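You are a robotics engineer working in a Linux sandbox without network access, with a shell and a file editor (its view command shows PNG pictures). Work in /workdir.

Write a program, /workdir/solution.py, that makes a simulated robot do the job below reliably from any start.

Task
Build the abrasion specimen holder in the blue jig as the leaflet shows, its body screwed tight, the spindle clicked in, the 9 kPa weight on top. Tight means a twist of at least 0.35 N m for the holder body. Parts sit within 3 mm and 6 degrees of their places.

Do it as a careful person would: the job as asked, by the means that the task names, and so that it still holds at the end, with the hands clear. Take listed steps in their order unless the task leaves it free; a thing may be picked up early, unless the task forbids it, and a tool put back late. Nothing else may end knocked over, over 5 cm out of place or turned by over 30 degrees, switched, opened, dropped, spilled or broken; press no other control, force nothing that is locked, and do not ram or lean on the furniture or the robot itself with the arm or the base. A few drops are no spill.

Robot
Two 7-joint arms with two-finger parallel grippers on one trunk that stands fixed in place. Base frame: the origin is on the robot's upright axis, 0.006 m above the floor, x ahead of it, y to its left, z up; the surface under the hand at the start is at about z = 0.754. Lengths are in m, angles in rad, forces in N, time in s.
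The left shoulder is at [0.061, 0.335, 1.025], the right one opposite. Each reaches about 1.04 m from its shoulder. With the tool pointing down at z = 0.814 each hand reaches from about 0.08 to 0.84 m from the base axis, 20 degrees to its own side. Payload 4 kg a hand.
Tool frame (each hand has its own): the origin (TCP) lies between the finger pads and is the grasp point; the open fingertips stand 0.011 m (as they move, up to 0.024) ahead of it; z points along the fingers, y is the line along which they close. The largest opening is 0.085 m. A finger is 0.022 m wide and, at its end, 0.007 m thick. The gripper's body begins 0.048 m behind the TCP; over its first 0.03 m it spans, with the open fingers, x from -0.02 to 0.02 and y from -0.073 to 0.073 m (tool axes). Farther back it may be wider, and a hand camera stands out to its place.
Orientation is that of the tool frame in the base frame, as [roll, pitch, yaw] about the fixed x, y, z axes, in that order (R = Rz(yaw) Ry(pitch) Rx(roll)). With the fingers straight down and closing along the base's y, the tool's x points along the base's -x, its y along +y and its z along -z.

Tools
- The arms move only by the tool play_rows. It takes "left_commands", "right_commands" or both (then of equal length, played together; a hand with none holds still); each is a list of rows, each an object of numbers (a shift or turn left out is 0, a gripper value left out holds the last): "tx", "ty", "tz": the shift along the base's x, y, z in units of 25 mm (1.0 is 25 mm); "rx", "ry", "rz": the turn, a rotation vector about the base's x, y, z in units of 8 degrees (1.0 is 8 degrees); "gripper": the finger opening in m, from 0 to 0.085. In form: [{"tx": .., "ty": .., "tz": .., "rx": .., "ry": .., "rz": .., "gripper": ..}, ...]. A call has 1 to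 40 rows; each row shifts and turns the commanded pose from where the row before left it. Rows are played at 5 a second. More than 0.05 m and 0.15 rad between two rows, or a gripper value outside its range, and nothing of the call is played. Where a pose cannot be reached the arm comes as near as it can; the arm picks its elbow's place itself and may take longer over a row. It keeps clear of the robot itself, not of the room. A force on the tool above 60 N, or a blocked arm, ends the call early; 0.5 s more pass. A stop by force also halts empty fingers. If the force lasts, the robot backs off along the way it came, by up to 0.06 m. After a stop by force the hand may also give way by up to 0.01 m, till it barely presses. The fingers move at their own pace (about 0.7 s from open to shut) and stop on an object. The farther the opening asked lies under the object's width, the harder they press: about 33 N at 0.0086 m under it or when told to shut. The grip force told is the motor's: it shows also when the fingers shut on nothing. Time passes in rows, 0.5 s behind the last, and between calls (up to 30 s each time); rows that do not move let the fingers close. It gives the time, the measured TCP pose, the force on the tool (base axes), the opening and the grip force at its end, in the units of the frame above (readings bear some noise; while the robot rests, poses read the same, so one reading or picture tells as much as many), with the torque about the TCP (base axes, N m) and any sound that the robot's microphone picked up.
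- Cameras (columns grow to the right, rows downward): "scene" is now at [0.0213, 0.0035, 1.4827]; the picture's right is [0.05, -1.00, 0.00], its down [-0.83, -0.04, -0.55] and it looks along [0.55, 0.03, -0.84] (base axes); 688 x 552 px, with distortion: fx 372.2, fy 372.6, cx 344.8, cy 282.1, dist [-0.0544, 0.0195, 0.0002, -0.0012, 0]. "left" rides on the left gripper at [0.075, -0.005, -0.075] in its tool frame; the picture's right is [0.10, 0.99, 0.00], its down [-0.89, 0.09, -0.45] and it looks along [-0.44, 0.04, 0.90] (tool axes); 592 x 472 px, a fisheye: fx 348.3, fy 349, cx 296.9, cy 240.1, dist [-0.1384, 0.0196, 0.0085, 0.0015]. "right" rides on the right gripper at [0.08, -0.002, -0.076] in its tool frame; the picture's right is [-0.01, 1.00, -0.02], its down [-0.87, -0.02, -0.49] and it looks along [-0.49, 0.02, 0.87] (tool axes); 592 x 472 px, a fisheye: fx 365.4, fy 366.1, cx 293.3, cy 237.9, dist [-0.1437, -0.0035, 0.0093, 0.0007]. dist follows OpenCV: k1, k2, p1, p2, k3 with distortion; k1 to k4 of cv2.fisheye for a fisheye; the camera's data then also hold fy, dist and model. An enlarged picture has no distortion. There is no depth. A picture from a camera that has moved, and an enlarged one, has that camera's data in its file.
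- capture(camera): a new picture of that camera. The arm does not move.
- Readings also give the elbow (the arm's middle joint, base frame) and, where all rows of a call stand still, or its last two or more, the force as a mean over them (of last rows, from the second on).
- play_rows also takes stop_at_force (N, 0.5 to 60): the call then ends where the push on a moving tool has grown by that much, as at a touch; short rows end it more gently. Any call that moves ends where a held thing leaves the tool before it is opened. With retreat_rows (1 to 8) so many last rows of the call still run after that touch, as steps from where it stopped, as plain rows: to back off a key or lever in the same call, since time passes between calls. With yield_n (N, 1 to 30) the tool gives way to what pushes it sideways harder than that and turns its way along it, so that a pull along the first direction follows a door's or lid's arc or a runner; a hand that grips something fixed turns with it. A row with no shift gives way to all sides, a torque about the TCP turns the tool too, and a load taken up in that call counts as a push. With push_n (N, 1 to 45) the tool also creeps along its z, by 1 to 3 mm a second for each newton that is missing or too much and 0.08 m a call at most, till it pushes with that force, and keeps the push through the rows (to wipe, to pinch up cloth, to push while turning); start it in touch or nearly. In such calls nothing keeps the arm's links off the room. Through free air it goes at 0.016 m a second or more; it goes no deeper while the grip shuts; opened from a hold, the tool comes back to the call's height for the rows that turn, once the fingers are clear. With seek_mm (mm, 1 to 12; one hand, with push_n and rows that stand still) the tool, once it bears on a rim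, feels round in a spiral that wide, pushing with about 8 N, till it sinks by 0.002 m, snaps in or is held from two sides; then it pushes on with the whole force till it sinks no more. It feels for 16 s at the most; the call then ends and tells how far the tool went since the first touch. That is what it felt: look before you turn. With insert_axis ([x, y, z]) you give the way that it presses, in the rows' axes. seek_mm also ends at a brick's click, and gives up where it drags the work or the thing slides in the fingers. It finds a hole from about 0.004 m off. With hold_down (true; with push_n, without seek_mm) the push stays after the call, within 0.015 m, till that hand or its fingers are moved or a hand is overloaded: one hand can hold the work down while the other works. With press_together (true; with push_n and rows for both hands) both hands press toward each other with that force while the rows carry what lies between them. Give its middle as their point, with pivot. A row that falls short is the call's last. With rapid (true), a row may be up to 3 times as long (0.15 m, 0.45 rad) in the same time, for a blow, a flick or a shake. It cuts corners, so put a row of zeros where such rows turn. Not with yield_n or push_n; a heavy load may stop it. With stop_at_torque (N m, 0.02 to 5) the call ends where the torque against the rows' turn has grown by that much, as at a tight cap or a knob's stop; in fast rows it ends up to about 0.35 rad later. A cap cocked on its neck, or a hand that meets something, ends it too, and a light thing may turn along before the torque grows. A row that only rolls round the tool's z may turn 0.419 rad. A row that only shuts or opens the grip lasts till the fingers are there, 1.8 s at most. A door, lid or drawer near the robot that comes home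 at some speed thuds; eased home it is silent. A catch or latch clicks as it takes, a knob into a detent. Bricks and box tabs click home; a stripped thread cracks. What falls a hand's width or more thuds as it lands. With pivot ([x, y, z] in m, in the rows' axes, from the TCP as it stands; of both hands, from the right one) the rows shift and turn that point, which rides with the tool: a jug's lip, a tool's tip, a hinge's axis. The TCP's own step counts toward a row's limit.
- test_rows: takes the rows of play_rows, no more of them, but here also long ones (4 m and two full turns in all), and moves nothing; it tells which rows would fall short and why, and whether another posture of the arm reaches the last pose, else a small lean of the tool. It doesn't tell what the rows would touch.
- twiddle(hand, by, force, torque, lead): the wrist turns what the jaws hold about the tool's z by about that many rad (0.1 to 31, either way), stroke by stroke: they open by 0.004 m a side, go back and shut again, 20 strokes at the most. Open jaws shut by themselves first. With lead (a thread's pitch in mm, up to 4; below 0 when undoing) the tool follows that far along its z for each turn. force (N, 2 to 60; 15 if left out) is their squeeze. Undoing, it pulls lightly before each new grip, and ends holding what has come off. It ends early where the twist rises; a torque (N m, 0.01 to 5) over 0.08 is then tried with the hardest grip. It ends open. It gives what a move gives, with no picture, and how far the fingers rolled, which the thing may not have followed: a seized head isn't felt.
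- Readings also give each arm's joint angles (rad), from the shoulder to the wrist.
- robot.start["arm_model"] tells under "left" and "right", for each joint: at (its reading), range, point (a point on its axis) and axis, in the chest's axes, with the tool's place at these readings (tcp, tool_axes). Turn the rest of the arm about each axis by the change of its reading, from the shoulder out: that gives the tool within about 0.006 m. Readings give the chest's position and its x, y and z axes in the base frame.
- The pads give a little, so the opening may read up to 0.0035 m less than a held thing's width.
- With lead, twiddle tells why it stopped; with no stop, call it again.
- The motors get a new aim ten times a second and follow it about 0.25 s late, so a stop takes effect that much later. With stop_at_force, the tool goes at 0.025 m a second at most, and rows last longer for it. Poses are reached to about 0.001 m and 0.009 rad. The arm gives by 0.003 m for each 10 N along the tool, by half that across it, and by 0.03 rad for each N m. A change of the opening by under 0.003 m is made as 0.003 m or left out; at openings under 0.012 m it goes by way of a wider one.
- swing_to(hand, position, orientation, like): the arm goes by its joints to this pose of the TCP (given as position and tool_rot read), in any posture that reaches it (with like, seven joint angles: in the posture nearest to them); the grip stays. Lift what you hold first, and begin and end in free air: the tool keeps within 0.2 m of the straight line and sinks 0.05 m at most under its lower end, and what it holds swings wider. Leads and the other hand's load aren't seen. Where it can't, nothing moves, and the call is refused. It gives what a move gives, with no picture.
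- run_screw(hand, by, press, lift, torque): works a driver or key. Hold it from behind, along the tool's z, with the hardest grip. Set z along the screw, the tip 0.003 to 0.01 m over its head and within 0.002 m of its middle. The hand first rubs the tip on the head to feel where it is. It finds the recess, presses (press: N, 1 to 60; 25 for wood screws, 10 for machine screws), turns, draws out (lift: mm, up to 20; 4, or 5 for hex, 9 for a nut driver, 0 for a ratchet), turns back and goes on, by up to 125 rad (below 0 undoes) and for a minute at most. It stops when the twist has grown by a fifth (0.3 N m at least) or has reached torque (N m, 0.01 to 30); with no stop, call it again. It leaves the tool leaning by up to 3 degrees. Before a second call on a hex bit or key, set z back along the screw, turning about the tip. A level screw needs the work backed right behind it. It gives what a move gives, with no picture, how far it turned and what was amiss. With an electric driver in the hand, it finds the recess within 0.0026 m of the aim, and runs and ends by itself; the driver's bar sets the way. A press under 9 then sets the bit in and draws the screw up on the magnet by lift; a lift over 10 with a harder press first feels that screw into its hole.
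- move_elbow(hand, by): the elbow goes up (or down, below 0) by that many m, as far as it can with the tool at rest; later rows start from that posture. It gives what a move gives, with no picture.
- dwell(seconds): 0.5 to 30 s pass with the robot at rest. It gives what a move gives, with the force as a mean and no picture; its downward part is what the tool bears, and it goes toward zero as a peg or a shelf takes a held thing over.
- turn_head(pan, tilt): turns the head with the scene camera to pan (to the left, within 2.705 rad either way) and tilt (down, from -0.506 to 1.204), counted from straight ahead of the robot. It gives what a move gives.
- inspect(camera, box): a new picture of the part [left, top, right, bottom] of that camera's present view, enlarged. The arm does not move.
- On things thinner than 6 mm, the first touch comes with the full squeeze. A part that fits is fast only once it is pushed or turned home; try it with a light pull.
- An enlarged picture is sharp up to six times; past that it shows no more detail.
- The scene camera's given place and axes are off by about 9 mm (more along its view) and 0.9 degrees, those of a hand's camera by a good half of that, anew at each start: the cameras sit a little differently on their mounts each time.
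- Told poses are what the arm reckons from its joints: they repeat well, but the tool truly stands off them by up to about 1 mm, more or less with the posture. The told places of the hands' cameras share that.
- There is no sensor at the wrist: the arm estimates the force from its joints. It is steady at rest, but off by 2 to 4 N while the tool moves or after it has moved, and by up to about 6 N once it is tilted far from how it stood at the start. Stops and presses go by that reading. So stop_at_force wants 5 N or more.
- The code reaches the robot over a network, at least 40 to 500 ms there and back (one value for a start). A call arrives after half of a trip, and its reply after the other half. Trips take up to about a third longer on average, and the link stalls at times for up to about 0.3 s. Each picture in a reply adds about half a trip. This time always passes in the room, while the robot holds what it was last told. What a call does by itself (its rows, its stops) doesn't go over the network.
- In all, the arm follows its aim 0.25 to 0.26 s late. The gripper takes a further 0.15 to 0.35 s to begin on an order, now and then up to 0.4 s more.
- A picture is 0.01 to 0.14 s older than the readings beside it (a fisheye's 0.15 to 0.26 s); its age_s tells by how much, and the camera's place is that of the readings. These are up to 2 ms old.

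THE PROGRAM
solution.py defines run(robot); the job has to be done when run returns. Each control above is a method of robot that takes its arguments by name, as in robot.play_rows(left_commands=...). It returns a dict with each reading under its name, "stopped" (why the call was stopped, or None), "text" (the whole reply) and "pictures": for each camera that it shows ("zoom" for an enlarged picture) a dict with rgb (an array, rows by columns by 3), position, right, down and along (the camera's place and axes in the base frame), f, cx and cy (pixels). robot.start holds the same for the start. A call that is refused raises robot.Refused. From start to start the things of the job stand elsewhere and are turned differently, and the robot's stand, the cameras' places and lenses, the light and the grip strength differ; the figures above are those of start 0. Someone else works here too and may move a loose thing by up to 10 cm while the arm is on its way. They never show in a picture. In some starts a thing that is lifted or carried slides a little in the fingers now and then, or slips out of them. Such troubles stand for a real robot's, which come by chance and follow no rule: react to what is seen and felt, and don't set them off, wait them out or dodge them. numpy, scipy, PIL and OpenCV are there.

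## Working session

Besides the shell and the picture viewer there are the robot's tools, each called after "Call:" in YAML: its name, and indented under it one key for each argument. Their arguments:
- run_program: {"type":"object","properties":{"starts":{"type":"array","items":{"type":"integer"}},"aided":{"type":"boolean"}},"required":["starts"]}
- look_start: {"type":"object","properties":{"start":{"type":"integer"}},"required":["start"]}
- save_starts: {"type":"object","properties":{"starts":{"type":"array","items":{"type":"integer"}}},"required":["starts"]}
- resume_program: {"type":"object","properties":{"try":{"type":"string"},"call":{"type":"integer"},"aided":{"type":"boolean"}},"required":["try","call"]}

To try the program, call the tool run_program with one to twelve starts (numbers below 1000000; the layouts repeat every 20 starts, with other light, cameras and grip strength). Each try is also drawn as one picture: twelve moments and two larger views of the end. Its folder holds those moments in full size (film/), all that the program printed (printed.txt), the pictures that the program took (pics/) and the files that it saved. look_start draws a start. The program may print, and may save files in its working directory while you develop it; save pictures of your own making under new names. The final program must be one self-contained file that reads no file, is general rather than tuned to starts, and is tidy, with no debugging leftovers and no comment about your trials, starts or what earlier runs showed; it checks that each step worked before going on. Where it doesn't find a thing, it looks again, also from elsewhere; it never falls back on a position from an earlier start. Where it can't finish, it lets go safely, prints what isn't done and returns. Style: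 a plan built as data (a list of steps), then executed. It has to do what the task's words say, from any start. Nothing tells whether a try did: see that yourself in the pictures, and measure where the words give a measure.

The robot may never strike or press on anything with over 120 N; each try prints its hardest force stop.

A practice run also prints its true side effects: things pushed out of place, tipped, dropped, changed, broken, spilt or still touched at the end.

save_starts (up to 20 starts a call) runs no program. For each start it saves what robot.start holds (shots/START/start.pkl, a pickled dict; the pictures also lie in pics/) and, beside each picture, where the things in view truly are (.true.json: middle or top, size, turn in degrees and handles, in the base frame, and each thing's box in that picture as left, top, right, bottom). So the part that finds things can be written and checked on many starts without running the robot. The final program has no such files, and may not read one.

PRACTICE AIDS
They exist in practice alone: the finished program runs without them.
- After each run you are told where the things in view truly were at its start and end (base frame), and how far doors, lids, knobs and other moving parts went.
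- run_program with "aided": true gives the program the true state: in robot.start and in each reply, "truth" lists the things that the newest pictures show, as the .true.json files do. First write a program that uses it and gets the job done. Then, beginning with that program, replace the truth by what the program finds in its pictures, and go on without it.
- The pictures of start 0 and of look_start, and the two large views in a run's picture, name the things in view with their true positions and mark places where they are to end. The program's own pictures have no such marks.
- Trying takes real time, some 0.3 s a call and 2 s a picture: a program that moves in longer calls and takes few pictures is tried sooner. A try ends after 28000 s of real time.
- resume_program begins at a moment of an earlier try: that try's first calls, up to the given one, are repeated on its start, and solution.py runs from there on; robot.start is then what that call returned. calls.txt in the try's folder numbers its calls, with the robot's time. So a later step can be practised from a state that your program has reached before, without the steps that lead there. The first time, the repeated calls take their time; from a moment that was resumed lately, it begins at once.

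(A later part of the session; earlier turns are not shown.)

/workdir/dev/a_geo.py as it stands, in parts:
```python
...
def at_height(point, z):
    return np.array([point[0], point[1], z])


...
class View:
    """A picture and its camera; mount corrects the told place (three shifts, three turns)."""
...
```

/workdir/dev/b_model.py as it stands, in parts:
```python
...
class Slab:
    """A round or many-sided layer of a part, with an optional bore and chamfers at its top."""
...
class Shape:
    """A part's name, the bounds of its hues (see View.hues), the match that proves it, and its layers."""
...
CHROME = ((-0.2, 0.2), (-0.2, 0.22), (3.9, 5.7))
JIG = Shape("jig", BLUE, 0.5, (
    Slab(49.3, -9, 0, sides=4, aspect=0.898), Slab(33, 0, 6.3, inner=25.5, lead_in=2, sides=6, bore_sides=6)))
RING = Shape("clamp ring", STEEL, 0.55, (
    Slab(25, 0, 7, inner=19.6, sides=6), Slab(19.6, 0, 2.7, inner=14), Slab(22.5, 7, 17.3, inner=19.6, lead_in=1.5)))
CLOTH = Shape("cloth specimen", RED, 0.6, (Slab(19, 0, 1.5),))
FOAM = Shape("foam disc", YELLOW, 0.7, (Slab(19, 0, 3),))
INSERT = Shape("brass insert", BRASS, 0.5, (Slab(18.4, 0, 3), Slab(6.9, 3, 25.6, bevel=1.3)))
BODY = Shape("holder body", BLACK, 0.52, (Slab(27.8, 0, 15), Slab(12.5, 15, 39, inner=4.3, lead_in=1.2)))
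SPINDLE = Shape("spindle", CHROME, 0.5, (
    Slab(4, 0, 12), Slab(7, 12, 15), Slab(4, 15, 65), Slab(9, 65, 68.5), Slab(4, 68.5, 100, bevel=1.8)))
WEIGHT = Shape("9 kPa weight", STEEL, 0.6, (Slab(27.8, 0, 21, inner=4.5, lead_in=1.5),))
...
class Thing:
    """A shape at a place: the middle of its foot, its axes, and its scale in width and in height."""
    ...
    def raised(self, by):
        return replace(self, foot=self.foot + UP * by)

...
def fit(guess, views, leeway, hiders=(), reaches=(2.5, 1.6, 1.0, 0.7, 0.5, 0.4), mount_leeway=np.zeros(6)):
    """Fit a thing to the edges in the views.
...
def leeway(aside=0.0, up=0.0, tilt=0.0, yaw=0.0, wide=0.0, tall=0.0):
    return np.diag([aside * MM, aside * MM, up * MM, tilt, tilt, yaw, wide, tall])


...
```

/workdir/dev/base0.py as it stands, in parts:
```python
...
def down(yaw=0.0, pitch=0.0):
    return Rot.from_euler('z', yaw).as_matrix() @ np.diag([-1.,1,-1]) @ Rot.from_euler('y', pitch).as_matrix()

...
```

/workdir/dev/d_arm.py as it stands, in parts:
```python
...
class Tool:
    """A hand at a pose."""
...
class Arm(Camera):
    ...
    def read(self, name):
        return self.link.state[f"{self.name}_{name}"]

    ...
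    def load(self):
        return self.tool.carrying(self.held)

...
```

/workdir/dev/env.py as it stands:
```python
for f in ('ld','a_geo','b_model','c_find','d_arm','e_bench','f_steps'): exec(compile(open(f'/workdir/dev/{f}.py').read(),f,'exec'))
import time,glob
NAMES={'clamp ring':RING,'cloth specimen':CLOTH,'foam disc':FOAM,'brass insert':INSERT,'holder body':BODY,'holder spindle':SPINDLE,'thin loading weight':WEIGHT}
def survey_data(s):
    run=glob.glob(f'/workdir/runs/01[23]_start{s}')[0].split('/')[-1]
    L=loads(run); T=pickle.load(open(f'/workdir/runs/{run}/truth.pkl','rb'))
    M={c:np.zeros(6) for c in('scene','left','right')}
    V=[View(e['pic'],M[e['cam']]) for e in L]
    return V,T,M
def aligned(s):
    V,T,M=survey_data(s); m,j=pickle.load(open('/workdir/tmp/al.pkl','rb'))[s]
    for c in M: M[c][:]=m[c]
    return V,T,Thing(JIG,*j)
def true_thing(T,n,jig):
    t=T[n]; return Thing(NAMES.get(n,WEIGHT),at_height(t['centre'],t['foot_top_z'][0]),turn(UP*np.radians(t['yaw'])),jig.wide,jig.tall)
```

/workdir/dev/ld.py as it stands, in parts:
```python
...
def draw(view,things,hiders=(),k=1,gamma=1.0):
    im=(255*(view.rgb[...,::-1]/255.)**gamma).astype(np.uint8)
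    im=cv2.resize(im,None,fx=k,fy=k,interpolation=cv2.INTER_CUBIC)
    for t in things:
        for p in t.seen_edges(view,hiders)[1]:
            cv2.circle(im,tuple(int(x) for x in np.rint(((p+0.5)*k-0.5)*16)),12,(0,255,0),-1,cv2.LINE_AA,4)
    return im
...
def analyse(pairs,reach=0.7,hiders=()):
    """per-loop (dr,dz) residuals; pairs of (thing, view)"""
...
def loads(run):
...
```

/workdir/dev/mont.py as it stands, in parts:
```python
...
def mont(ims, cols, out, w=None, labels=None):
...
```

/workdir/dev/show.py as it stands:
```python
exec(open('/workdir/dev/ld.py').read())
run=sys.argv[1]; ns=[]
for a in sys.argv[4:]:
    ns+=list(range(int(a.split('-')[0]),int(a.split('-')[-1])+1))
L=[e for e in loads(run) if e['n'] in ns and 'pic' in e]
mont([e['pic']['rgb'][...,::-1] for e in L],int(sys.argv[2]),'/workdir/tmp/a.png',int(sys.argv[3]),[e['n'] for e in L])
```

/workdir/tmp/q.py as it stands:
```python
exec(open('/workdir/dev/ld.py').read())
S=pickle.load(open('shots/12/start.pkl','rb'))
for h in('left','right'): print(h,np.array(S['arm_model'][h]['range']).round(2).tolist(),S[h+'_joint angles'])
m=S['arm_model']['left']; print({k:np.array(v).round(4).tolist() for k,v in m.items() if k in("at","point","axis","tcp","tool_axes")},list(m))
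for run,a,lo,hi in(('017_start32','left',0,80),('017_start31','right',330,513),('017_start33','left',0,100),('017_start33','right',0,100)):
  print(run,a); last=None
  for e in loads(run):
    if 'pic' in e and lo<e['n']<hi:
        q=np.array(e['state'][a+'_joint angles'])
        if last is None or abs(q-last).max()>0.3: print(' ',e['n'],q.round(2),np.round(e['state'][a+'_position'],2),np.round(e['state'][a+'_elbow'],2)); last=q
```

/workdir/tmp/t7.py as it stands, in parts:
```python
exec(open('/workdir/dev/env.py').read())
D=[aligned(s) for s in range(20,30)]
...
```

```bash
cd /workdir
sed -i 's/for k,v in m.items()})/for k,v in m.items() if k in("at","point","axis","tcp","tool_axes")},list(m))/' tmp/q.py; python tmp/q.py | tail -n +3
```

```text
{'at': [-0.4163, 0.635, -0.8589, 1.3896, 0.4794, 1.3341, 2.6819], 'point': [[0.06, 0.33, -0.1284], [0.0578, 0.3349, 0.0], [0.1694, 0.3912, 0.1694], [0.2816, 0.4363, 0.3416], [0.4615, 0.3415, 0.2953], [0.5538, 0.296, 0.2703], [0.5534, 0.2958, 0.1028]], 'axis': [[0.0, 0.0, -1.0], [-0.4043, 0.9146, 0.0], [0.5425, 0.2398, 0.8051], [0.2934, 0.844, -0.4491], [0.8721, -0.4287, -0.236], [0.441, 0.8975, -0.0009], [-0.0018, -0.0001, -1.0]], 'tcp': [0.5532, 0.2958, -0.0392], 'tool_axes': [[-1.0, -0.0031, 0.0018], [-0.0031, 1.0, -0.0001], [-0.0018, -0.0001, -1.0]]} ['at', 'range', 'point', 'axis', 'slides', 'tcp', 'tool_axes']
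017_start32 left
  6 [ 1.52 -0.11  2.19  1.54 -0.29  1.67 -1.25] [0.36 0.45 1.15] [0.07 0.37 1.44]
017_start31 right
  332 [ 0.32  1.02 -0.96  1.97  1.18  0.86 -0.92] [ 0.31 -0.    0.74] [ 0.4  -0.23  1.25]
  345 [-0.25  0.87 -0.82  2.18  1.19  0.64 -1.11] [ 0.39 -0.22  0.74] [ 0.37 -0.42  1.3 ]
  358 [-1.07  0.56 -0.97  1.3   0.06  1.53 -1.49] [ 0.48 -0.45  1.08] [ 0.16 -0.53  1.38]
  363 [-0.53  0.78 -0.88  2.31  0.97  0.68 -1.12] [ 0.31 -0.3   0.77] [ 0.31 -0.48  1.33]
  375 [-0.28  0.85 -0.73  2.09  0.79  0.59 -1.7 ] [ 0.39 -0.22  0.75] [ 0.36 -0.42  1.31]
  473 [-0.38  0.95 -1.06  2.17 -1.92 -0.86  1.36] [ 0.39 -0.22  0.76] [ 0.37 -0.46  1.27]
  477 [-1.18  0.75 -1.39  1.3  -2.8  -1.58  1.4 ] [ 0.48 -0.45  1.08] [ 0.16 -0.6   1.34]
017_start33 left
  6 [-0.5   0.1   0.29  1.21 -0.43  1.97 -1.27] [0.36 0.45 1.24] [0.1  0.36 1.44]
  47 [ 0.64  0.83 -0.16  0.41  0.12  1.9  -2.28] [ 0.53 -0.05  1.1 ] [0.31 0.15 1.31]
  49 [ 0.75  0.6  -0.21  1.1   0.12  1.45 -2.51] [ 0.42 -0.08  1.03] [0.24 0.17 1.37]
  51 [ 0.76  0.91 -0.16  0.82  0.13  1.41 -2.45] [ 0.5  -0.14  0.93] [0.3  0.11 1.28]
  53 [ 0.67  0.93 -0.46  0.74  0.36  1.52 -1.04] [ 0.5  -0.14  0.96] [0.33 0.13 1.28]
  55 [ 0.59  1.   -0.78  0.72  0.63  1.59  0.65] [ 0.5  -0.14  0.96] [0.35 0.14 1.26]
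  57 [ 0.39  0.87 -1.1   0.95  0.75  1.67  2.02] [ 0.46 -0.08  1.03] [0.36 0.22 1.3 ]
  80 [ 0.11  0.14  1.04  1.23 -0.5   2.03 -1.16] [0.36 0.45 1.24] [0.13 0.33 1.44]
017_start33 right
  6 [-0.64  0.1   0.12  1.21 -0.41  1.97 -1.29] [ 0.36 -0.45  1.24] [ 0.09 -0.36  1.44]
  16 [ 0.07  0.25 -0.5   1.7   0.13  1.22 -2.57] [ 0.4  -0.16  1.02] [ 0.16 -0.33  1.43]
  20 [ 0.01  0.5  -0.42  0.97  0.2   1.71 -2.33] [ 0.55 -0.22  1.13] [ 0.26 -0.34  1.4 ]
  24 [ 0.15  0.56 -0.41  1.58  0.25  1.05 -2.6 ] [ 0.5  -0.14  0.92] [ 0.28 -0.3   1.38]
  26 [-0.09  0.63 -0.83  1.53  0.48  1.2  -1.3 ] [ 0.5  -0.14  0.95] [ 0.3  -0.36  1.37]
  28 [-0.24  0.83 -1.26  1.52  0.8   1.38  0.25] [ 0.5  -0.14  0.95] [ 0.36 -0.41  1.31]
  30 [-0.08  0.95 -1.58  1.32  0.97  1.72  1.52] [ 0.48 -0.07  1.02] [ 0.4  -0.37  1.28]
  38 [-0.29  0.11  0.53  1.22 -0.45  1.99 -1.25] [ 0.36 -0.45  1.24] [ 0.11 -0.35  1.44]
```

```bash
cd /workdir
python - <<'E'
import pickle,numpy as np
print([ (s,[round(pickle.load(open(f'/workdir/shots/{s}/start.pkl','rb'))[h+'_joint angles'][4],1) for h in('left','right')]) for s in range(20)])
E
awk '/== lay the cloth/,0' runs/017_start34/dbg.txt | cut -c1-200 | head -18;  awk '/== lay the cloth/,0' runs/017_start35/dbg.txt | grep -v "confirm\|locate\|grasp" | cut -c1-200 | head -42
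```

```text
[(0, [-0.2, 0.0]), (1, [0.4, 0.4]), (2, [0.1, 0.2]), (3, [0.4, 0.3]), (4, [0.4, 0.4]), (5, [0.4, 0.5]), (6, [-0.4, 0.0]), (7, [0.6, 0.4]), (8, [0.2, 0.5]), (9, [0.2, 0.7]), (10, [-0.2, 0.0]), (11, [0.2, -0.6]), (12, [0.5, 0.5]), (13, [0.2, 0.5]), (14, [0.3, -0.4]), (15, [0.3, 0.7]), (16, [0.3, 0.3]), (17, [0.4, 0.6]), (18, [0.5, 0.8]), (19, [-0.2, 0.3])]
[98 t111 c14 r147] == lay the cloth specimen in the ring
[105 t118 c14 r157] confirm scene g0.90 cloth specimen m0.91 at [622.  -41.4 715.4] tilt 0.0 w0.979 t0.954 err [ 1.  -0.4  0.1] ttilt 0 h0.001
[105 t118 c14 r157] grasp right hd 1.05 lean 0.00 awk 0.07
[110 t127 c15 r166] locate cloth specimen m0.82 at [621.  -41.5 714.8] tilt 0.8 w0.982 t0.945 err [-0.  -0.5 -0.5] ttilt 0 h0.001
[110 t127 c15 r166] measure cloth specimen m0.89 at [621.  -41.4 715.2] tilt 0.0 w0.979 t0.941 err [ 0.  -0.4 -0.1] ttilt 0 h0.001
[120 t140 c15 r179] inhand False cloth specimen m0.89 at [621.  -41.3 734.9] tilt 0.0 w0.979 t0.941 err [ 0.  -0.3 -1.4] ttilt 4 h0.001 held [-0.32  0.28 20.06] near 0.82 wide 0.89 open 0.036 0.1
[124 t146 c15 r189] inhand False cloth specimen m0.89 at [ 522.6 -233.8  738.7] tilt 0.2 w0.979 t0.941 err [ 0.6  0.2 -0.6] ttilt 6 h0.001 held [-0.32  0.28 20.06] near 0.82 wide 0.89 open 0.036 0.1
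[127 t150 c15 r196] release [1.8, 1.9, -0.2] 0.036
[130 t153 c15 r202] check False ([0.523, -0.233, 0.774], 6, [0.77, 0.777], 130)
[137 t162 c15 r213] confirm scene g0.89 cloth specimen m0.39 at [621.8 -41.4 715.2] tilt 0.0 w0.990 t0.943 err [127.8 161.6   8.9] ttilt 17 h0.001
[144 t162 c16 r218] confirm scene g0.89 cloth specimen m0.62 at [ 486.2 -199.7  715.3] tilt 0.0 w0.978 t0.947 err [-7.8  3.3  9. ] ttilt 17 h0.001
[145 t162 c16 r219] cross cloth specimen m0.62 at [ 500.  -205.6  692.6] tilt 0.0 w0.980 t0.947 err [  6.   -2.6 -13.7] ttilt 17 h0.001 [0.56, 0.67, 0.46, 0.53]
[145 t162 c16 r219] grasp right hd 1.57 lean 0.00 awk 0.36
[151 t175 c16 r229] locate cloth specimen m0.52 at [ 493.  -202.3  703.8] tilt 2.5 w0.975 t0.945 err [-1.   0.8 -2.5] ttilt 17 h0.001
[151 t175 c16 r229] SETBACK the cloth specimen is not where it was seen ['lay_in', 'fetch', 'measure']
[161 t193 c17 r245] check False ([0.494, -0.203, 0.707], 17, [0.7, 0.713], 161)
[168 t200 c17 r255] confirm scene g0.62 cloth specimen m0.71 at [ 493.8 -204.4  692.6] tilt 0.0 w0.980 t0.934 err [ -0.2  -1.4 -13.7] ttilt 17 h0.001
[168 t200 c17 r255] grasp right hd 1.40 lean 0.00 awk 0.32
[115 t177 c17 r203] == lay the cloth specimen in the ring
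[127 t197 c17 r222] measure cloth specimen m0.86 at [527.7 192.7 738.2] tilt 0.0 w0.940 t0.886 err [ 0.7 -0.3 -0.1] ttilt 0 h0.001
[137 t211 c17 r236] SETBACK the cloth specimen is not seen between the fingers ['lay_in', 'fetch', 'see_in_hand']
[139 t216 c18 r241] release [-0.4, -2.3, 1.6] 0.0332
[151 t236 c18 r259] check False ([0.526, 0.192, 0.739], 0, [0.738, 0.74], 151)
[163 t252 c19 r276] measure cloth specimen m0.84 at [525.8 192.5 738.3] tilt 0.0 w0.940 t0.883 err [-0.2  0.5 -0.1] ttilt 0 h0.001
[175 t269 c19 r292] inhand False cloth specimen m0.84 at [525.9 192.7 758.1] tilt 0.0 w0.940 t0.883 err [ 0.9 -0.3 -6.3] ttilt 7 h0.001 held [ 0.45  0.54 20.24] near 0.80 wide 0.84 open 0.0332 0.1
[179 t275 c19 r306] inhand False cloth specimen m0.84 at [556.1 -40.7 760.6] tilt 0.1 w0.940 t0.883 err [ 0.1 -0.7 -5.8] ttilt 7 h0.001 held [ 0.45  0.54 20.24] near 0.80 wide 0.84 open 0.0332 0.1
[185 t283 c19 r320] release [-1.2, -1.8, -1.0] 0.0332
[188 t286 c19 r324] check True ([0.557, -0.04, 0.729], 0, [0.729, 0.73], 188)
[188 t286 c19 r324] == lay the foam disc on the cloth
[201 t305 c20 r343] measure foam disc m0.71 at [424.6 126.7 716.9] tilt 0.0 w0.925 t0.893 err [-126.4 -121.3  -21.7] ttilt 0 h0.003
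[210 t318 c20 r353]   call {'stop_at_force': 7} ['stopped in row 10 (left hand): force']
[214 t324 c20 r360] inhand False foam disc m0.71 at [424.3 127.  736.9] tilt 0.0 w0.925 t0.893 err [-126.7 -121.    -1.7] ttilt 0 h0.003 held [ 0.28 -0.56 23.06] near 0.69 wide 0.71 open 0.0353 20.9
[217 t328 c20 r366] inhand False foam disc m0.71 at [557.9 -40.2 760.9] tilt 0.1 w0.925 t0.893 err [   6.9 -288.2   22.3] ttilt 0 h0.003 held [ 0.28 -0.56 23.06] near 0.69 wide 0.71 open 0.0353 20.9
[221 t334 c20 r373] release [-1.3, -2.0, -1.0] 0.0353
[224 t337 c20 r377] check False ([0.551, 0.248, 0.74], 0, [0.738, 0.741], 224)
[241 t346 c21 r396] cross foam disc m0.97 at [551.2 247.1 739. ] tilt 0.0 w0.940 t0.888 err [ 0.2 -0.9  0.4] ttilt 0 h0.003 [0.75, 0.28, 0.42, 0.43]
[246 t358 c21 r403] measure foam disc m0.94 at [550.9 248.  738.1] tilt 0.0 w0.941 t0.887 err [-0.1  0.  -0.6] ttilt 0 h0.003
[260 t379 c21 r421] inhand False foam disc m0.94 at [550.7 248.  757.9] tilt 0.0 w0.941 t0.887 err [-0.3  0.  -2.8] ttilt 1 h0.003 held [-0.13 -0.05 19.92] near 0.94 wide 0.94 open 0.0335 0.1
[264 t386 c22 r436] inhand False foam disc m0.94 at [556.2 -40.5 761.4] tilt 0.1 w0.941 t0.887 err [ 0.2 -0.5 -3.3] ttilt 1 h0.003 held [-0.13 -0.05 19.92] near 0.94 wide 0.94 open 0.0335 0.4
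[266 t389 c22 r443] release [-1.9, -2.9, 1.6] 0.0335
[269 t393 c22 r452] check False ([0.556, -0.04, 0.755], 9, [0.751, 0.76], 269)
[285 t401 c23 r471] cross foam disc m0.00 at [567.2 -41.6 739. ] tilt 0.0 w0.953 t0.892 err [ 11.2  -1.6 -13.6] ttilt 0 h0.003 [0.33, 0.0, 0.0, 0.28]
[303 t401 c25 r489] cross foam disc m0.00 at [566.2 -20.9 739. ] tilt 0.0 w0.969 t0.904 err [ 10.2  19.1 -13.6] ttilt 0 h0.003 [0.45, 0.22, 0.22, 0.25]
[304 t401 c25 r490] SETBACK the foam disc is nowhere to be seen ['lay_in', 'fetch', 'find']
[316 t430 c25 r505] check False ([0.556, -0.04, 0.754], 0, [0.753, 0.756], 316)
[332 t438 c26 r521] cross foam disc m0.00 at [567.1 -41.7 739. ] tilt 0.0 w0.954 t0.892 err [ 11.1  -1.7 -13.6] ttilt 0 h0.003 [0.33, 0.0, 0.58, 0.63]
[350 t438 c28 r539] cross foam disc m0.00 at [560.5 -20.4 739. ] tilt 0.0 w0.967 t0.907 err [  4.5  19.6 -13.6] ttilt 0 h0.003 [0.5, 0.39, 0.24, 0.29]
[351 t438 c28 r540] SETBACK the foam disc is nowhere to be seen ['lay_in', 'fetch', 'find']
[363 t469 c28 r558] check False ([0.556, -0.04, 0.754], 0, [0.753, 0.756], 363)
[379 t477 c29 r576] cross foam disc m0.00 at [567.2 -41.3 739. ] tilt 0.0 w0.952 t0.892 err [ 11.2  -1.3 -13.6] ttilt 0 h0.003 [0.67, 0.0, 0.0, 0.31]
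[390 t477 c30 r586] cross foam disc m0.00 at [568.3 -63.8 739. ] tilt 0.0 w0.972 t0.905 err [ 12.3 -23.8 -13.6] ttilt 0 h0.003 [0.44, 0.16, 0.25, 0.25]
[399 t477 c31 r595] cross foam disc m0.00 at [569.1 -20.5 739. ] tilt 0.0 w0.968 t0.910 err [ 13.1  19.5 -13.6] ttilt 0 h0.003 [0.38, 0.21, 0.27, 0.25]
[400 t477 c31 r596] SETBACK the foam disc is nowhere to be seen ['lay_in', 'fetch', 'find']
[412 t506 c31 r609] check False ([0.556, -0.04, 0.754], 0, [0.753, 0.756], 412)
[428 t514 c32 r626] cross foam disc m0.00 at [567.1 -41.5 739. ] tilt 0.0 w0.953 t0.892 err [ 11.1  -1.5 -13.6] ttilt 0 h0.003 [0.46, 0.0, 0.0, 0.44]
[447 t514 c34 r644] cross foam disc m0.00 at [566.1 -20.8 739. ] tilt 0.0 w0.968 t0.906 err [ 10.1  19.2 -13.6] ttilt 0 h0.003 [0.46, 0.2, 0.23, 0.23]
[448 t514 c34 r645] SETBACK the foam disc is nowhere to be seen ['lay_in', 'fetch', 'find']
[460 t543 c34 r660] check False ([0.556, -0.04, 0.754], 0, [0.753, 0.756], 460)
```

```bash
cd /workdir && awk '/== take stock/,/== seat/' runs/017_start35/dbg.txt | cut -c1-190; python dev/show.py 017_start35 4 400 127 137 175 201 246 260 269 316;  awk '/== set the holder body/,/== screw/' runs/017_start33/dbg.txt | cut -c1-190 | head -14; grep "calib \|check.*ring" runs/017_start33/dbg.txt | cut -c1-190
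```

```text
[58 t107 c5 r109] == take stock of the parts
[71 t119 c7 r130] confirm scene g0.82 clamp ring m0.86 at [640.1 -76.7 716.6] tilt 0.0 w0.945 t0.899 err [ 1.1  0.3 -0.7] ttilt 0 h0.016
[72 t119 c7 r132] cross clamp ring m0.86 at [640.1 -76.7 716.6] tilt 0.0 w0.940 t0.899 err [ 1.1  0.3 -0.7] ttilt 0 h0.016 [0.83, 0.72, 0.47]
[73 t119 c7 r133] confirm scene g0.98 cloth specimen m0.95 at [527.7 191.7 739.1] tilt 0.0 w0.939 t0.896 err [ 0.7 -1.3  0.8] ttilt 0 h0.001
[74 t119 c7 r134] cross cloth specimen m0.95 at [527.7 191.7 739.1] tilt 0.0 w0.940 t0.896 err [ 0.7 -1.3  0.8] ttilt 0 h0.001 [0.87, 0.28, 0.56, 0.55]
[75 t119 c8 r135] confirm scene g0.98 foam disc m0.98 at [551.1 247.  739.1] tilt 0.0 w0.938 t0.896 err [ 0.1 -1.   0.5] ttilt 0 h0.003
[76 t119 c8 r136] confirm scene g0.97 foam disc m0.81 at [413.5 122.1 739.1] tilt 0.0 w0.915 t0.877 err [-137.5 -125.9    0.5] ttilt 0 h0.003
[78 t119 c8 r138] cross foam disc m0.00 at [551.1 247.  739.1] tilt 0.0 w0.938 t0.896 err [ 0.1 -1.   0.5] ttilt 0 h0.003 [0.36, 0.28, 0.16, 0.16]
[79 t119 c8 r139] cross foam disc m0.81 at [424.9 125.8 717.6] tilt 0.0 w0.940 t0.877 err [-126.1 -122.2  -21.1] ttilt 0 h0.003 [0.23, 0.8, 0.54, 0.44]
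[80 t119 c9 r141] confirm scene g0.72 brass insert m0.89 at [425.4 125.9 717.6] tilt 0.0 w0.949 t0.876 err [ 0.4 -1.1 -0.2] ttilt 0 h0.023
[81 t119 c9 r142] cross brass insert m0.89 at [425.4 125.9 717.6] tilt 0.0 w0.940 t0.876 err [ 0.4 -1.1 -0.2] ttilt 0 h0.023 [0.88, 0.89, 0.5]
[82 t119 c9 r144] confirm scene g0.75 holder body m0.87 at [643.8  36.4 717.7] tilt 0.0 w0.937 t0.896 err [-0.2 -0.6  1.2] ttilt 0 h0.035
[83 t119 c10 r145] cross holder body m0.87 at [643.8  36.4 717.7] tilt 0.0 w0.940 t0.896 err [-0.2 -0.6  1.2] ttilt 0 h0.035 [0.77, 0.77, 0.39]
[84 t119 c10 r146] confirm scene g0.87 holder body m0.87 at [643.8  36.4 717.7] tilt 0.0 w0.938 t0.897 err [-0.2 -0.6  1.2] ttilt 0 h0.035
[85 t119 c12 r150] confirm scene g0.63 spindle m0.75 at [512.1 149.2 731. ] tilt 0.0 w0.931 t0.879 err [ 3.1  0.2 -2. ] ttilt 0 h0.09
[86 t119 c12 r151] cross spindle m0.75 at [510.9 148.9 732.8] tilt 0.0 w0.940 t0.879 err [ 1.9 -0.1 -0.2] ttilt 0 h0.09 [0.65, 0.65, 0.65, 0.36]
[87 t119 c13 r153] confirm scene g0.78 9 kPa weight m0.92 at [ 612.9 -250.4  717.7] tilt 0.0 w0.944 t0.853 err [-0.1  0.6  0.6] ttilt 0 h0.019
[88 t119 c13 r154] cross 9 kPa weight m0.92 at [ 612.9 -250.4  717.7] tilt 0.0 w0.940 t0.853 err [-0.1  0.6  0.6] ttilt 0 h0.019 [0.88, 0.88, 0.67]
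[88 t119 c13 r155] check True None
[88 t119 c13 r155] == seat the clamp ring in the jig
[236 t332 c21 r378] == set the holder body on the ring
[238 t336 c21 r381]   call {} ['right hand out of reach, approached as far as the arm can: row 6 (row 6: joint 6 at its end (1 is at the shoulder); short by 0.003 m and 0.0 rad)']
[243 t341 c22 r388] confirm scene g0.84 holder body m0.84 at [ 434.9 -274.6  817.7] tilt 0.0 w1.070 t0.978 err [-0.1  0.4 -0.3] ttilt 0 h0.038
[243 t341 c22 r388] grasp right hd 0.00 lean 0.00 awk 0.20
[248 t349 c22 r396] locate holder body m0.00 at [ 434.9 -274.6  817.7] tilt 0.0 w1.070 t0.972 err [ 58.9 -57.6  -0.4] ttilt 0 h0.038
[248 t349 c22 r396] SETBACK the holder body is not where it was seen ['set_in', 'fetch', 'measure']
[258 t366 c22 r411] check False holder body m0.30 at [ 497.  -140.6  841.1] tilt 0.5 w1.070 t0.972 err [121.   76.6  23.1] ttilt 0 h0.038 off [ 0.2   0.05 -0.13]
[260 t370 c22 r414]   call {} ['right hand out of reach, approached as far as the arm can: row 5 (row 5: joint 6 at its end (1 is at the shoulder); short by 0.004 m and 0.0 rad)']
[265 t374 c23 r421] confirm scene g0.84 holder body m0.17 at [ 435.2 -274.4  817.7] tilt 0.0 w1.069 t0.967 err [ 59.2 -57.4  -0.5] ttilt 0 h0.038
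[272 t374 c24 r427] confirm scene g0.78 holder body m0.83 at [ 375.5 -216.4  817.5] tilt 0.0 w1.071 t0.970 err [-0.5  0.6 -0.5] ttilt 0 h0.038
[273 t374 c24 r428] cross holder body m0.83 at [ 375.5 -216.4  817.5] tilt 0.0 w1.070 t0.970 err [-0.5  0.6 -0.5] ttilt 0 h0.038 [0.83, 0.82, 0.44]
[273 t374 c24 r428] grasp right hd 0.87 lean 0.00 awk 0.18
[277 t385 c25 r435] locate holder body m0.74 at [ 375.6 -216.1  816.9] tilt 0.1 w1.077 t0.982 err [-0.5  0.9 -0.9] ttilt 0 h0.038
[277 t385 c25 r435] measure holder body m0.74 at [ 375.6 -216.   817.4] tilt 0.0 w1.076 t0.976 err [-0.5  1.  -0.6] ttilt 0 h0.038
[34 t59 c3 r59] calib right jig m0.80 at [ 496.7 -140.5  827.3] tilt 0.0 w1.070 t1.055 yaw 1.342 mount [-1.32 -3.07  2.9  -5.75 -0.46 -0.59]
[61 t104 c5 r106] calib left jig m0.78 at [ 497.4 -140.   827.5] tilt 0.0 w1.073 t1.088 yaw 1.346 mount [-2.43  6.32  3.49  5.07  3.12 -3.2 ]
[138 t192 c17 r214] check True clamp ring m0.78 at [ 496.9 -140.4  828. ] tilt 0.4 w1.070 t0.968 err [-0.1  0.7  0.4] ttilt 0 h0.017 off [0.12 0.18 0.75]
```

View /workdir/tmp/a.png

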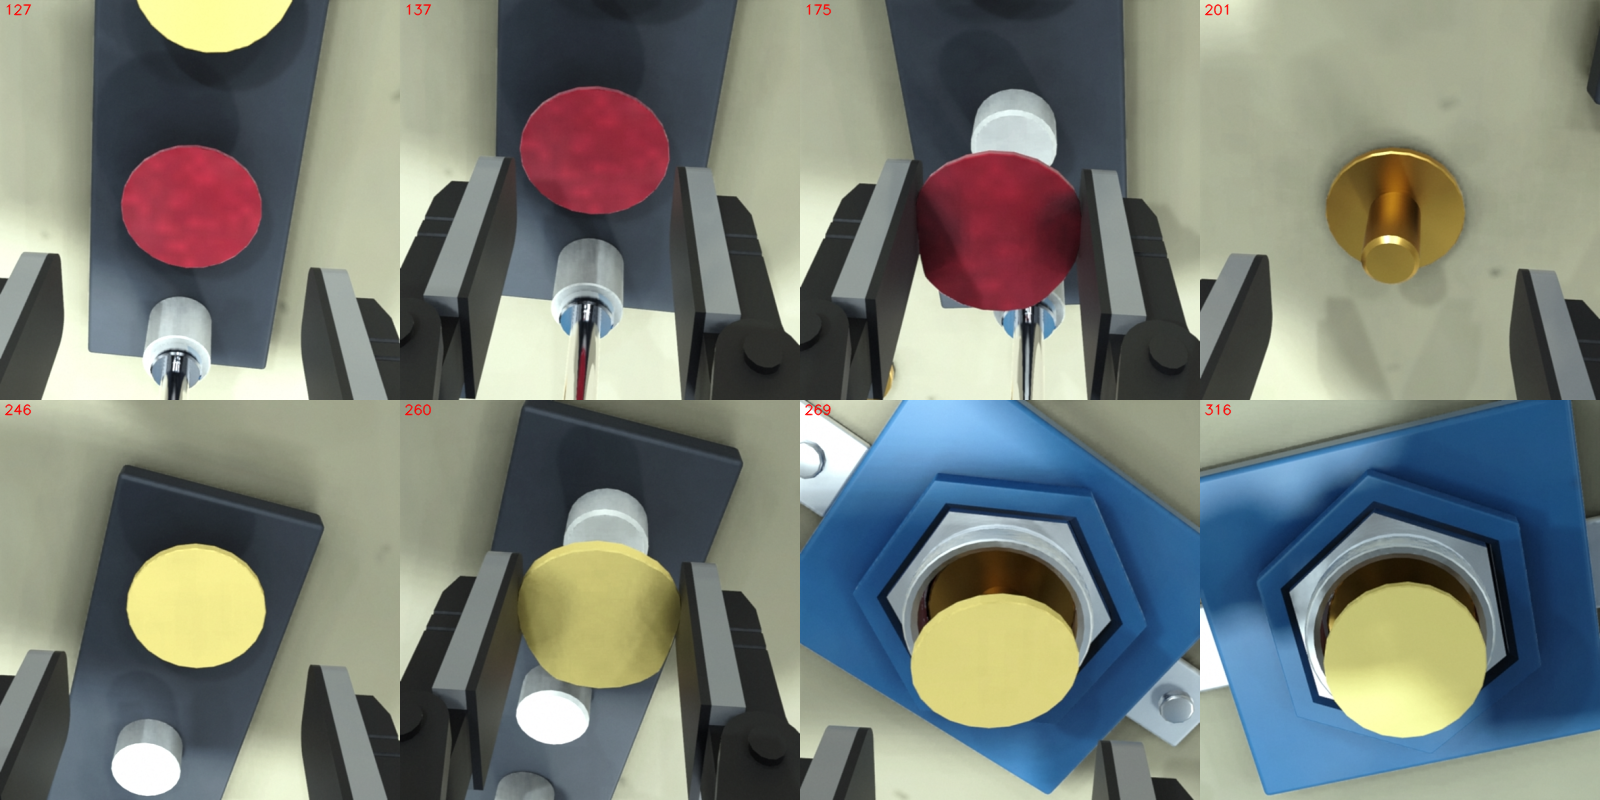

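```bash
cd /workdir; awk '/== click/,0' runs/017_start33/dbg.txt | cut -c1-190 | grep -v "confirm\|cross\|locate" | head -14; python dev/show.py 017_start35 2 400 77 78; ls runs/017_start33/film
```

```text
[331 t486 c27 r684] == click the spindle into the body
[333 t491 c27 r688]   call {} ['right hand out of reach, approached as far as the arm can: row 6 (row 6: joint 6 at its end (1 is at the shoulder); short by 0.007 m and 0.0 rad)']
[338 t494 c27 r694] grasp right hd 1.57 lean 0.00 awk 0.12
[342 t503 c28 r702] measure spindle m0.64 at [462.1  43.9 838.1] tilt 0.2 w1.059 t0.956 err [-0.1 -0.   1.9] ttilt 0 h0.099
[354 t518 c28 r716] inhand False spindle m0.68 at [462.3  44.4 857.8] tilt 0.2 w1.059 t0.956 err [0.1 0.5 2.6] ttilt 1 h0.099 held [-0.15  0.07 91.49] near 0.68 wide 0.64 open 0.0084 32.5
[358 t524 c29 r725] inhand False spindle m0.67 at [ 496.9 -140.1  894.1] tilt 0.3 w1.059 t0.956 err [-0.1  0.7  1.9] ttilt 1 h0.099 held [ 0.02  0.11 91.49] near 0.67 wide 0.67 open 0.0084 3
[368 t538 c29 r747]   call {'stop_at_force': 7} ['stopped in row 12 (right hand): force']
[369 t555 c29 r839]   call {'push_n': 10, 'seek_mm': 3, 'insert_axis': [0, 0, -1]} ['the right tool went since the first touch: [0.0019, 0.0006, -0.0005]']
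[373 t560 c30 r851] inhand False spindle m0.63 at [ 496.9 -140.6  895.3] tilt 0.1 w1.059 t0.956 err [-0.1  0.3  2.1] ttilt 0 h0.099 held [-0.48 -0.2  91.45] near 0.63 wide 0.63 open 0.0084 3
[376 t567 c30 r865]   call {'stop_at_force': 7} ['stopped in row 13 (right hand): force']
[377 t584 c30 r958]   call {'push_n': 10, 'seek_mm': 3, 'insert_axis': [0, 0, -1]} ['the right tool went since the first touch: [0.0019, 0.0005, -0.0005]']
[377 t584 c30 r958] lowered [1.68 1.94 3.71] [-3.0, 2.1, 7.4]
[379 t587 c30 r972]   call {'push_n': 30, 'insert_axis': [0, 0, -1]} ['heard: snap']
[380 t588 c30 r978] release [-9.0, -0.2, 29.6] 0.0084
00_0s.png
01_48s.png
02_80s.png
03_137s.png
04_203s.png
05_280s.png
06_361s.png
07_466s.png
08_555s.png
09_644s.png
10_701s.png
11_777s.png
```

View /workdir/tmp/a.png

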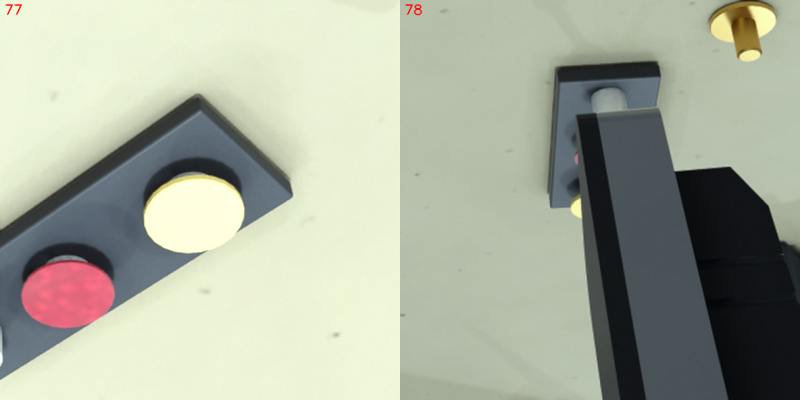

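```bash
cd /workdir && cat >> dev/env.py <<'E'
SH={s.name:s for s in (JIG,RING,CLOTH,FOAM,INSERT,BODY,SPINDLE,WEIGHT)}
def mk(t): return Thing(SH[t[0]],*t[1:])
def vw(e):
    s=e['state']; c=e['cam']
    tool=None if c=='scene' else Tool(np.array(s[c+'_position']),Rotation.from_euler('xyz',s[c+'_tool_rot']).as_matrix(),s[c+'_grip_width'])
    return View(e['pic'],e['mount'].copy(),tool)
def tr(e): return {t['name']:t for t in e['state'].get('truth') or []}
E
cat > tmp/q.py <<'E'
exec(open('/workdir/dev/env.py').read())
P={}; ims=[]
for r in ('017_start30','017_start31','017_start33'):
    L=loads(r); J=mk([e for e in L if e.get('tag')=='state'][-1]['bench']['jig'])
    for i,e in enumerate(L):
        if e.get('tag')=='measure':
            t=mk(e['thing']); pics=[x for x in L[:i] if 'pic' in x][-2:]
            T=tr(pics[-1])[[k for k,v in NAMES.items() if v is t.shape][0]]
            table=J.foot[2]-0.01*J.tall
            if t.shape is SPINDLE:
                print(r,J.tall,T['size'],T['foot_top_z'],(T['foot_top_z'][0]-table)/J.tall)
                t=replace(t,foot=at_height(t.foot,table+(0.012 if r[-1]=='0' else 0.017)*J.tall))
            t=replace(t,tall=J.tall,wide=J.wide)
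            P.setdefault(t.shape.name,[]).extend((t,vw(p)) for p in pics)
            if t.shape is SPINDLE: ims+=[draw(vw(p),[t]) for p in pics]
for k,v in P.items(): print(k); analyse(v,1.2 if k=='spindle' else 0.7)
mont(ims[:4],2,'tmp/a.png',600)
E
python tmp/q.py
```

```text
017_start30 0.9538465411080823 [0.019, 0.019, 0.097] [0.772, 0.868] 0.012042328995715458
017_start31 0.9117947818893042 [0.016, 0.016, 0.092] [0.678, 0.77] 0.01685249419328941
017_start33 0.9736371202846833 [0.019, 0.019, 0.099] [0.834, 0.933] 0.016930783869861903
clamp ring
   loop (25, 0) -> r 25.02 z -0.04 n 272 q 0.75
   loop (25, 7.0) -> r 25.03 z 6.87 n 384 q 0.86
   loop (19.6, 2.7) -> r 19.70 z 2.76 n 191 q 0.68
   loop (14, 2.7) -> r 14.10 z 2.88 n 268 q 0.85
   loop (22.5, 7) -> r 22.85 z 6.25 n 189 q 0.47
   loop (22.5, 17.3) -> r 22.79 z 17.37 n 414 q 0.58
   loop (19.6, 15.8) -> r 19.70 z 15.79 n 378 q 0.73
   loop (21.1, 17.3) -> r 21.17 z 17.41 n 396 q 0.85
cloth specimen
   loop (19, 0) -> r 19.00 z 0.06 n 317 q 0.70
   loop (19, 1.5) -> r 19.00 z 1.44 n 620 q 0.63
foam disc
   loop (19, 0) -> r 18.98 z 0.06 n 178 q 0.88
   loop (19, 3.0) -> r 18.96 z 2.93 n 372 q 0.81
brass insert
   loop (18.4, 0) -> r 18.52 z 0.05 n 173 q 0.62
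   loop (18.4, 3.0) -> r 18.49 z 3.43 n 322 q 0.50
   loop (5.6000000000000005, 25.6) -> r 5.78 z 25.65 n 210 q 0.70
   loop (6.9, 3) -> r 6.92 z 3.33 n 121 q 0.75
   loop (6.9, 24.3) -> r 6.97 z 24.22 n 222 q 0.74
holder body
   loop (27.8, 0) -> r 27.95 z 0.34 n 208 q 0.55
   loop (27.8, 15.0) -> r 27.90 z 14.67 n 417 q 0.56
   loop (12.5, 15) -> r 12.86 z 15.33 n 150 q 0.55
   loop (12.5, 39.0) -> r 12.52 z 39.05 n 294 q 0.66
   loop (4.3, 37.8) -> r 4.34 z 37.79 n 192 q 0.80
   loop (5.5, 39) -> r 5.49 z 39.20 n 210 q 0.81
spindle
   loop (4, 0) -> r 4.17 z -0.65 n 81 q 0.30
   loop (7, 12) -> r 7.01 z 12.49 n 125 q 0.26
   loop (7, 15.0) -> r 7.18 z 15.56 n 185 q 0.44
   loop (4, 15) -> r 4.04 z 14.66 n 109 q 0.45
   loop (9, 65) -> r 8.77 z 64.52 n 132 q 0.38
   loop (9, 68.5) -> r 8.84 z 68.27 n 214 q 0.46
   loop (2.2, 100) -> r 2.35 z 100.49 n 168 q 0.37
   loop (4, 68.5) -> r 4.00 z 68.14 n 109 q 0.37
   loop (4, 98.2) -> r 3.96 z 98.39 n 192 q 0.35
9 kPa weight
   loop (27.8, 0) -> r 27.89 z -0.13 n 70 q 0.42
   loop (27.8, 21.0) -> r 27.65 z 21.18 n 157 q 0.51
   loop (4.5, 19.5) -> r 4.48 z 19.38 n 66 q 0.64
   loop (6.0, 21) -> r 6.02 z 21.15 n 72 q 0.82
```

View /workdir/tmp/a.png

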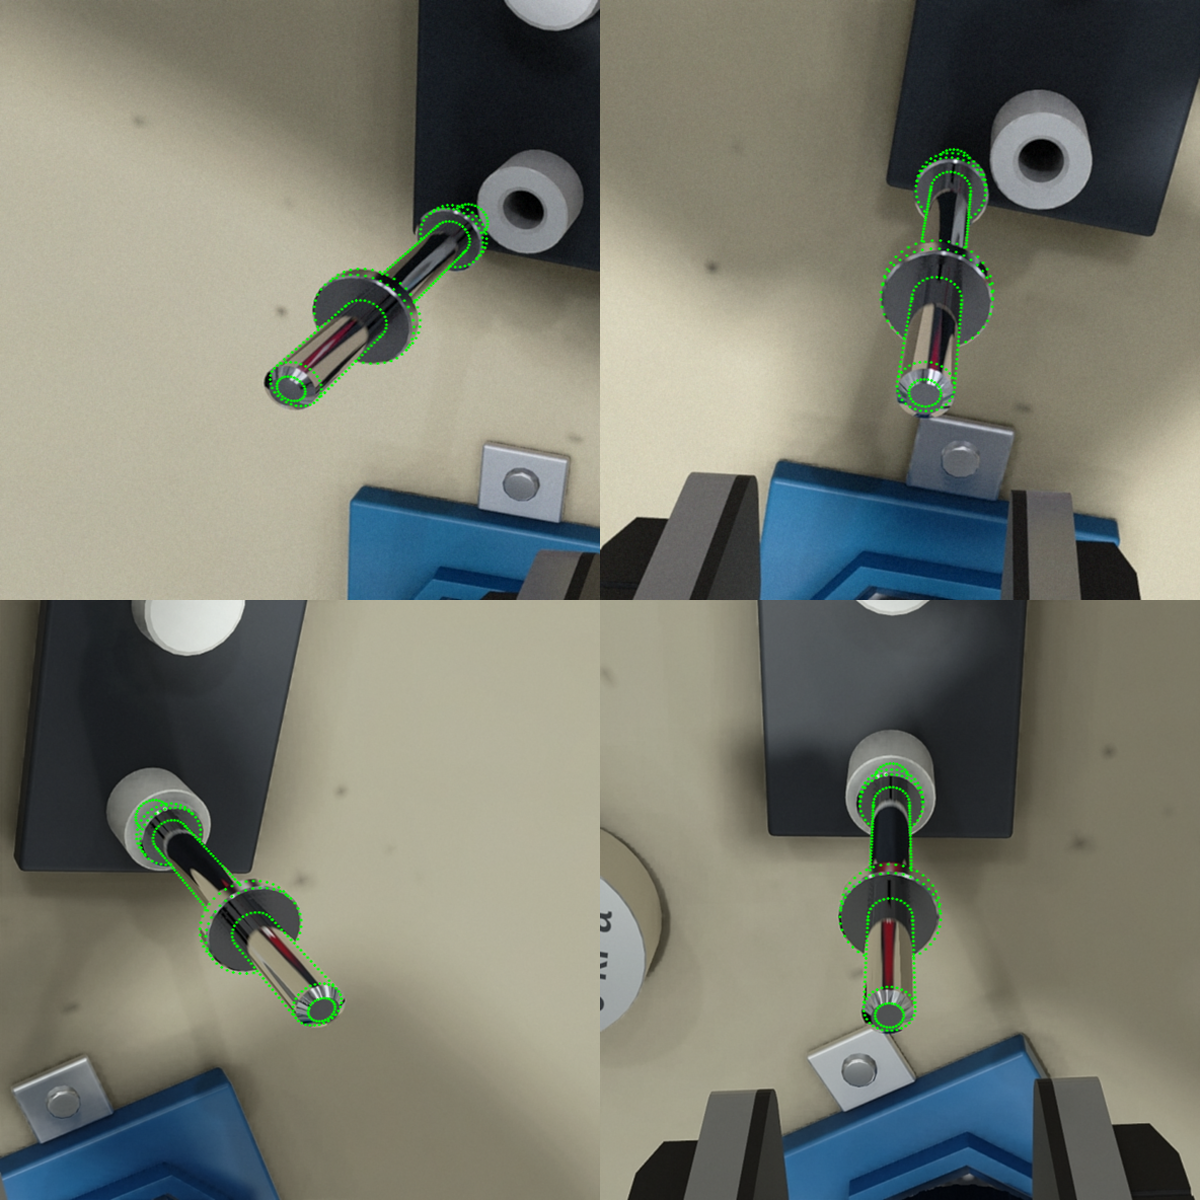

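```bash
cd /workdir && cat > tmp/q.py <<'E'
exec(open('/workdir/dev/env.py').read())
D=[]
for r in ('017_start30','017_start31','017_start33'):
    L=loads(r); J=mk([e for e in L if e.get('tag')=='state'][-1]['bench']['jig']); table=J.foot[2]-0.01*J.tall
    for i,e in enumerate(L):
        if e.get('tag') in('measure','inhand') and e['thing'][0]=='spindle':
            t=mk(e['thing']); pics=[x for x in L[:i] if 'pic' in x][-2 if e['tag']=='measure' else -1:]
            if e['tag']=='measure': dz=table+(0.012 if r[-1]=='0' else 0.017)*J.tall-t.foot[2]
            D.append((replace(t.raised(dz),tall=J.tall,wide=J.wide),[vw(p) for p in pics]))
def S(a,b,c,d,e,bev=1.8,R=9): return Shape("spindle", CHROME, 0.5, (Slab(4, 0, a), Slab(7, a, b), Slab(4, b, c), Slab(R, c, d), Slab(4, d, e, bevel=bev)))
def sc(p): return np.mean([fit(replace(t,shape=S(*p)),v,leeway(aside=0.5,up=0.2,tilt=0.004),reaches=(1,0.6,0.4)).match for t,v in D])
p=np.array([14,17,67,70,101.5,1.8,9]); b=sc(p); print(sc([12,15,65,68.5,100]),b)
for st in(0.6,0.3,0.3):
  for i in range(7):
    for d in(-st,st):
        q=p.copy(); q[i]+=d*(0.4 if i>4 else 1); s=sc(q)
        if s>b: p,b=q,s
  print(p,b)
F=[(fit(replace(t,shape=S(*p)),v,leeway(aside=0.5,up=0.2,tilt=0.004),reaches=(1,0.6,0.4)),v) for t,v in D]
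analyse([(t,x) for t,v in F for x in v])
mont([draw(v[0],[t],gamma=0.7) for t,v in F if len(v)==1][1:4:2],2,'tmp/a.png',600)
E
python tmp/q.py
```

```text
0.5879856719833692 0.5987045259896423
[ 14.    17.    66.4   70.   101.5    1.56   9.  ] 0.6166501728606123
[ 14.    17.    66.4   69.7  101.2    1.44   8.88] 0.6347426976777251
[ 14.3   16.7   66.1   69.7  100.9    1.44   8.88] 0.6453464051153629
   loop (4, 0) -> r 3.92 z 0.11 n 226 q 0.39
   loop (7, np.float64(14.3)) -> r 7.10 z 14.47 n 272 q 0.49
   loop (7, np.float64(16.7)) -> r 6.95 z 16.65 n 400 q 0.66
   loop (4, np.float64(16.7)) -> r 4.02 z 16.42 n 238 q 0.51
   loop (np.float64(8.88), np.float64(66.10000000000001)) -> r 8.80 z 65.85 n 183 q 0.28
   loop (np.float64(8.88), np.float64(69.7)) -> r 8.67 z 69.23 n 248 q 0.63
   loop (np.float64(2.56), np.float64(100.9)) -> r 2.50 z 100.97 n 369 q 0.52
   loop (4, np.float64(69.7)) -> r 3.98 z 69.46 n 202 q 0.39
   loop (4, np.float64(99.46000000000001)) -> r 4.00 z 99.41 n 354 q 0.49
```

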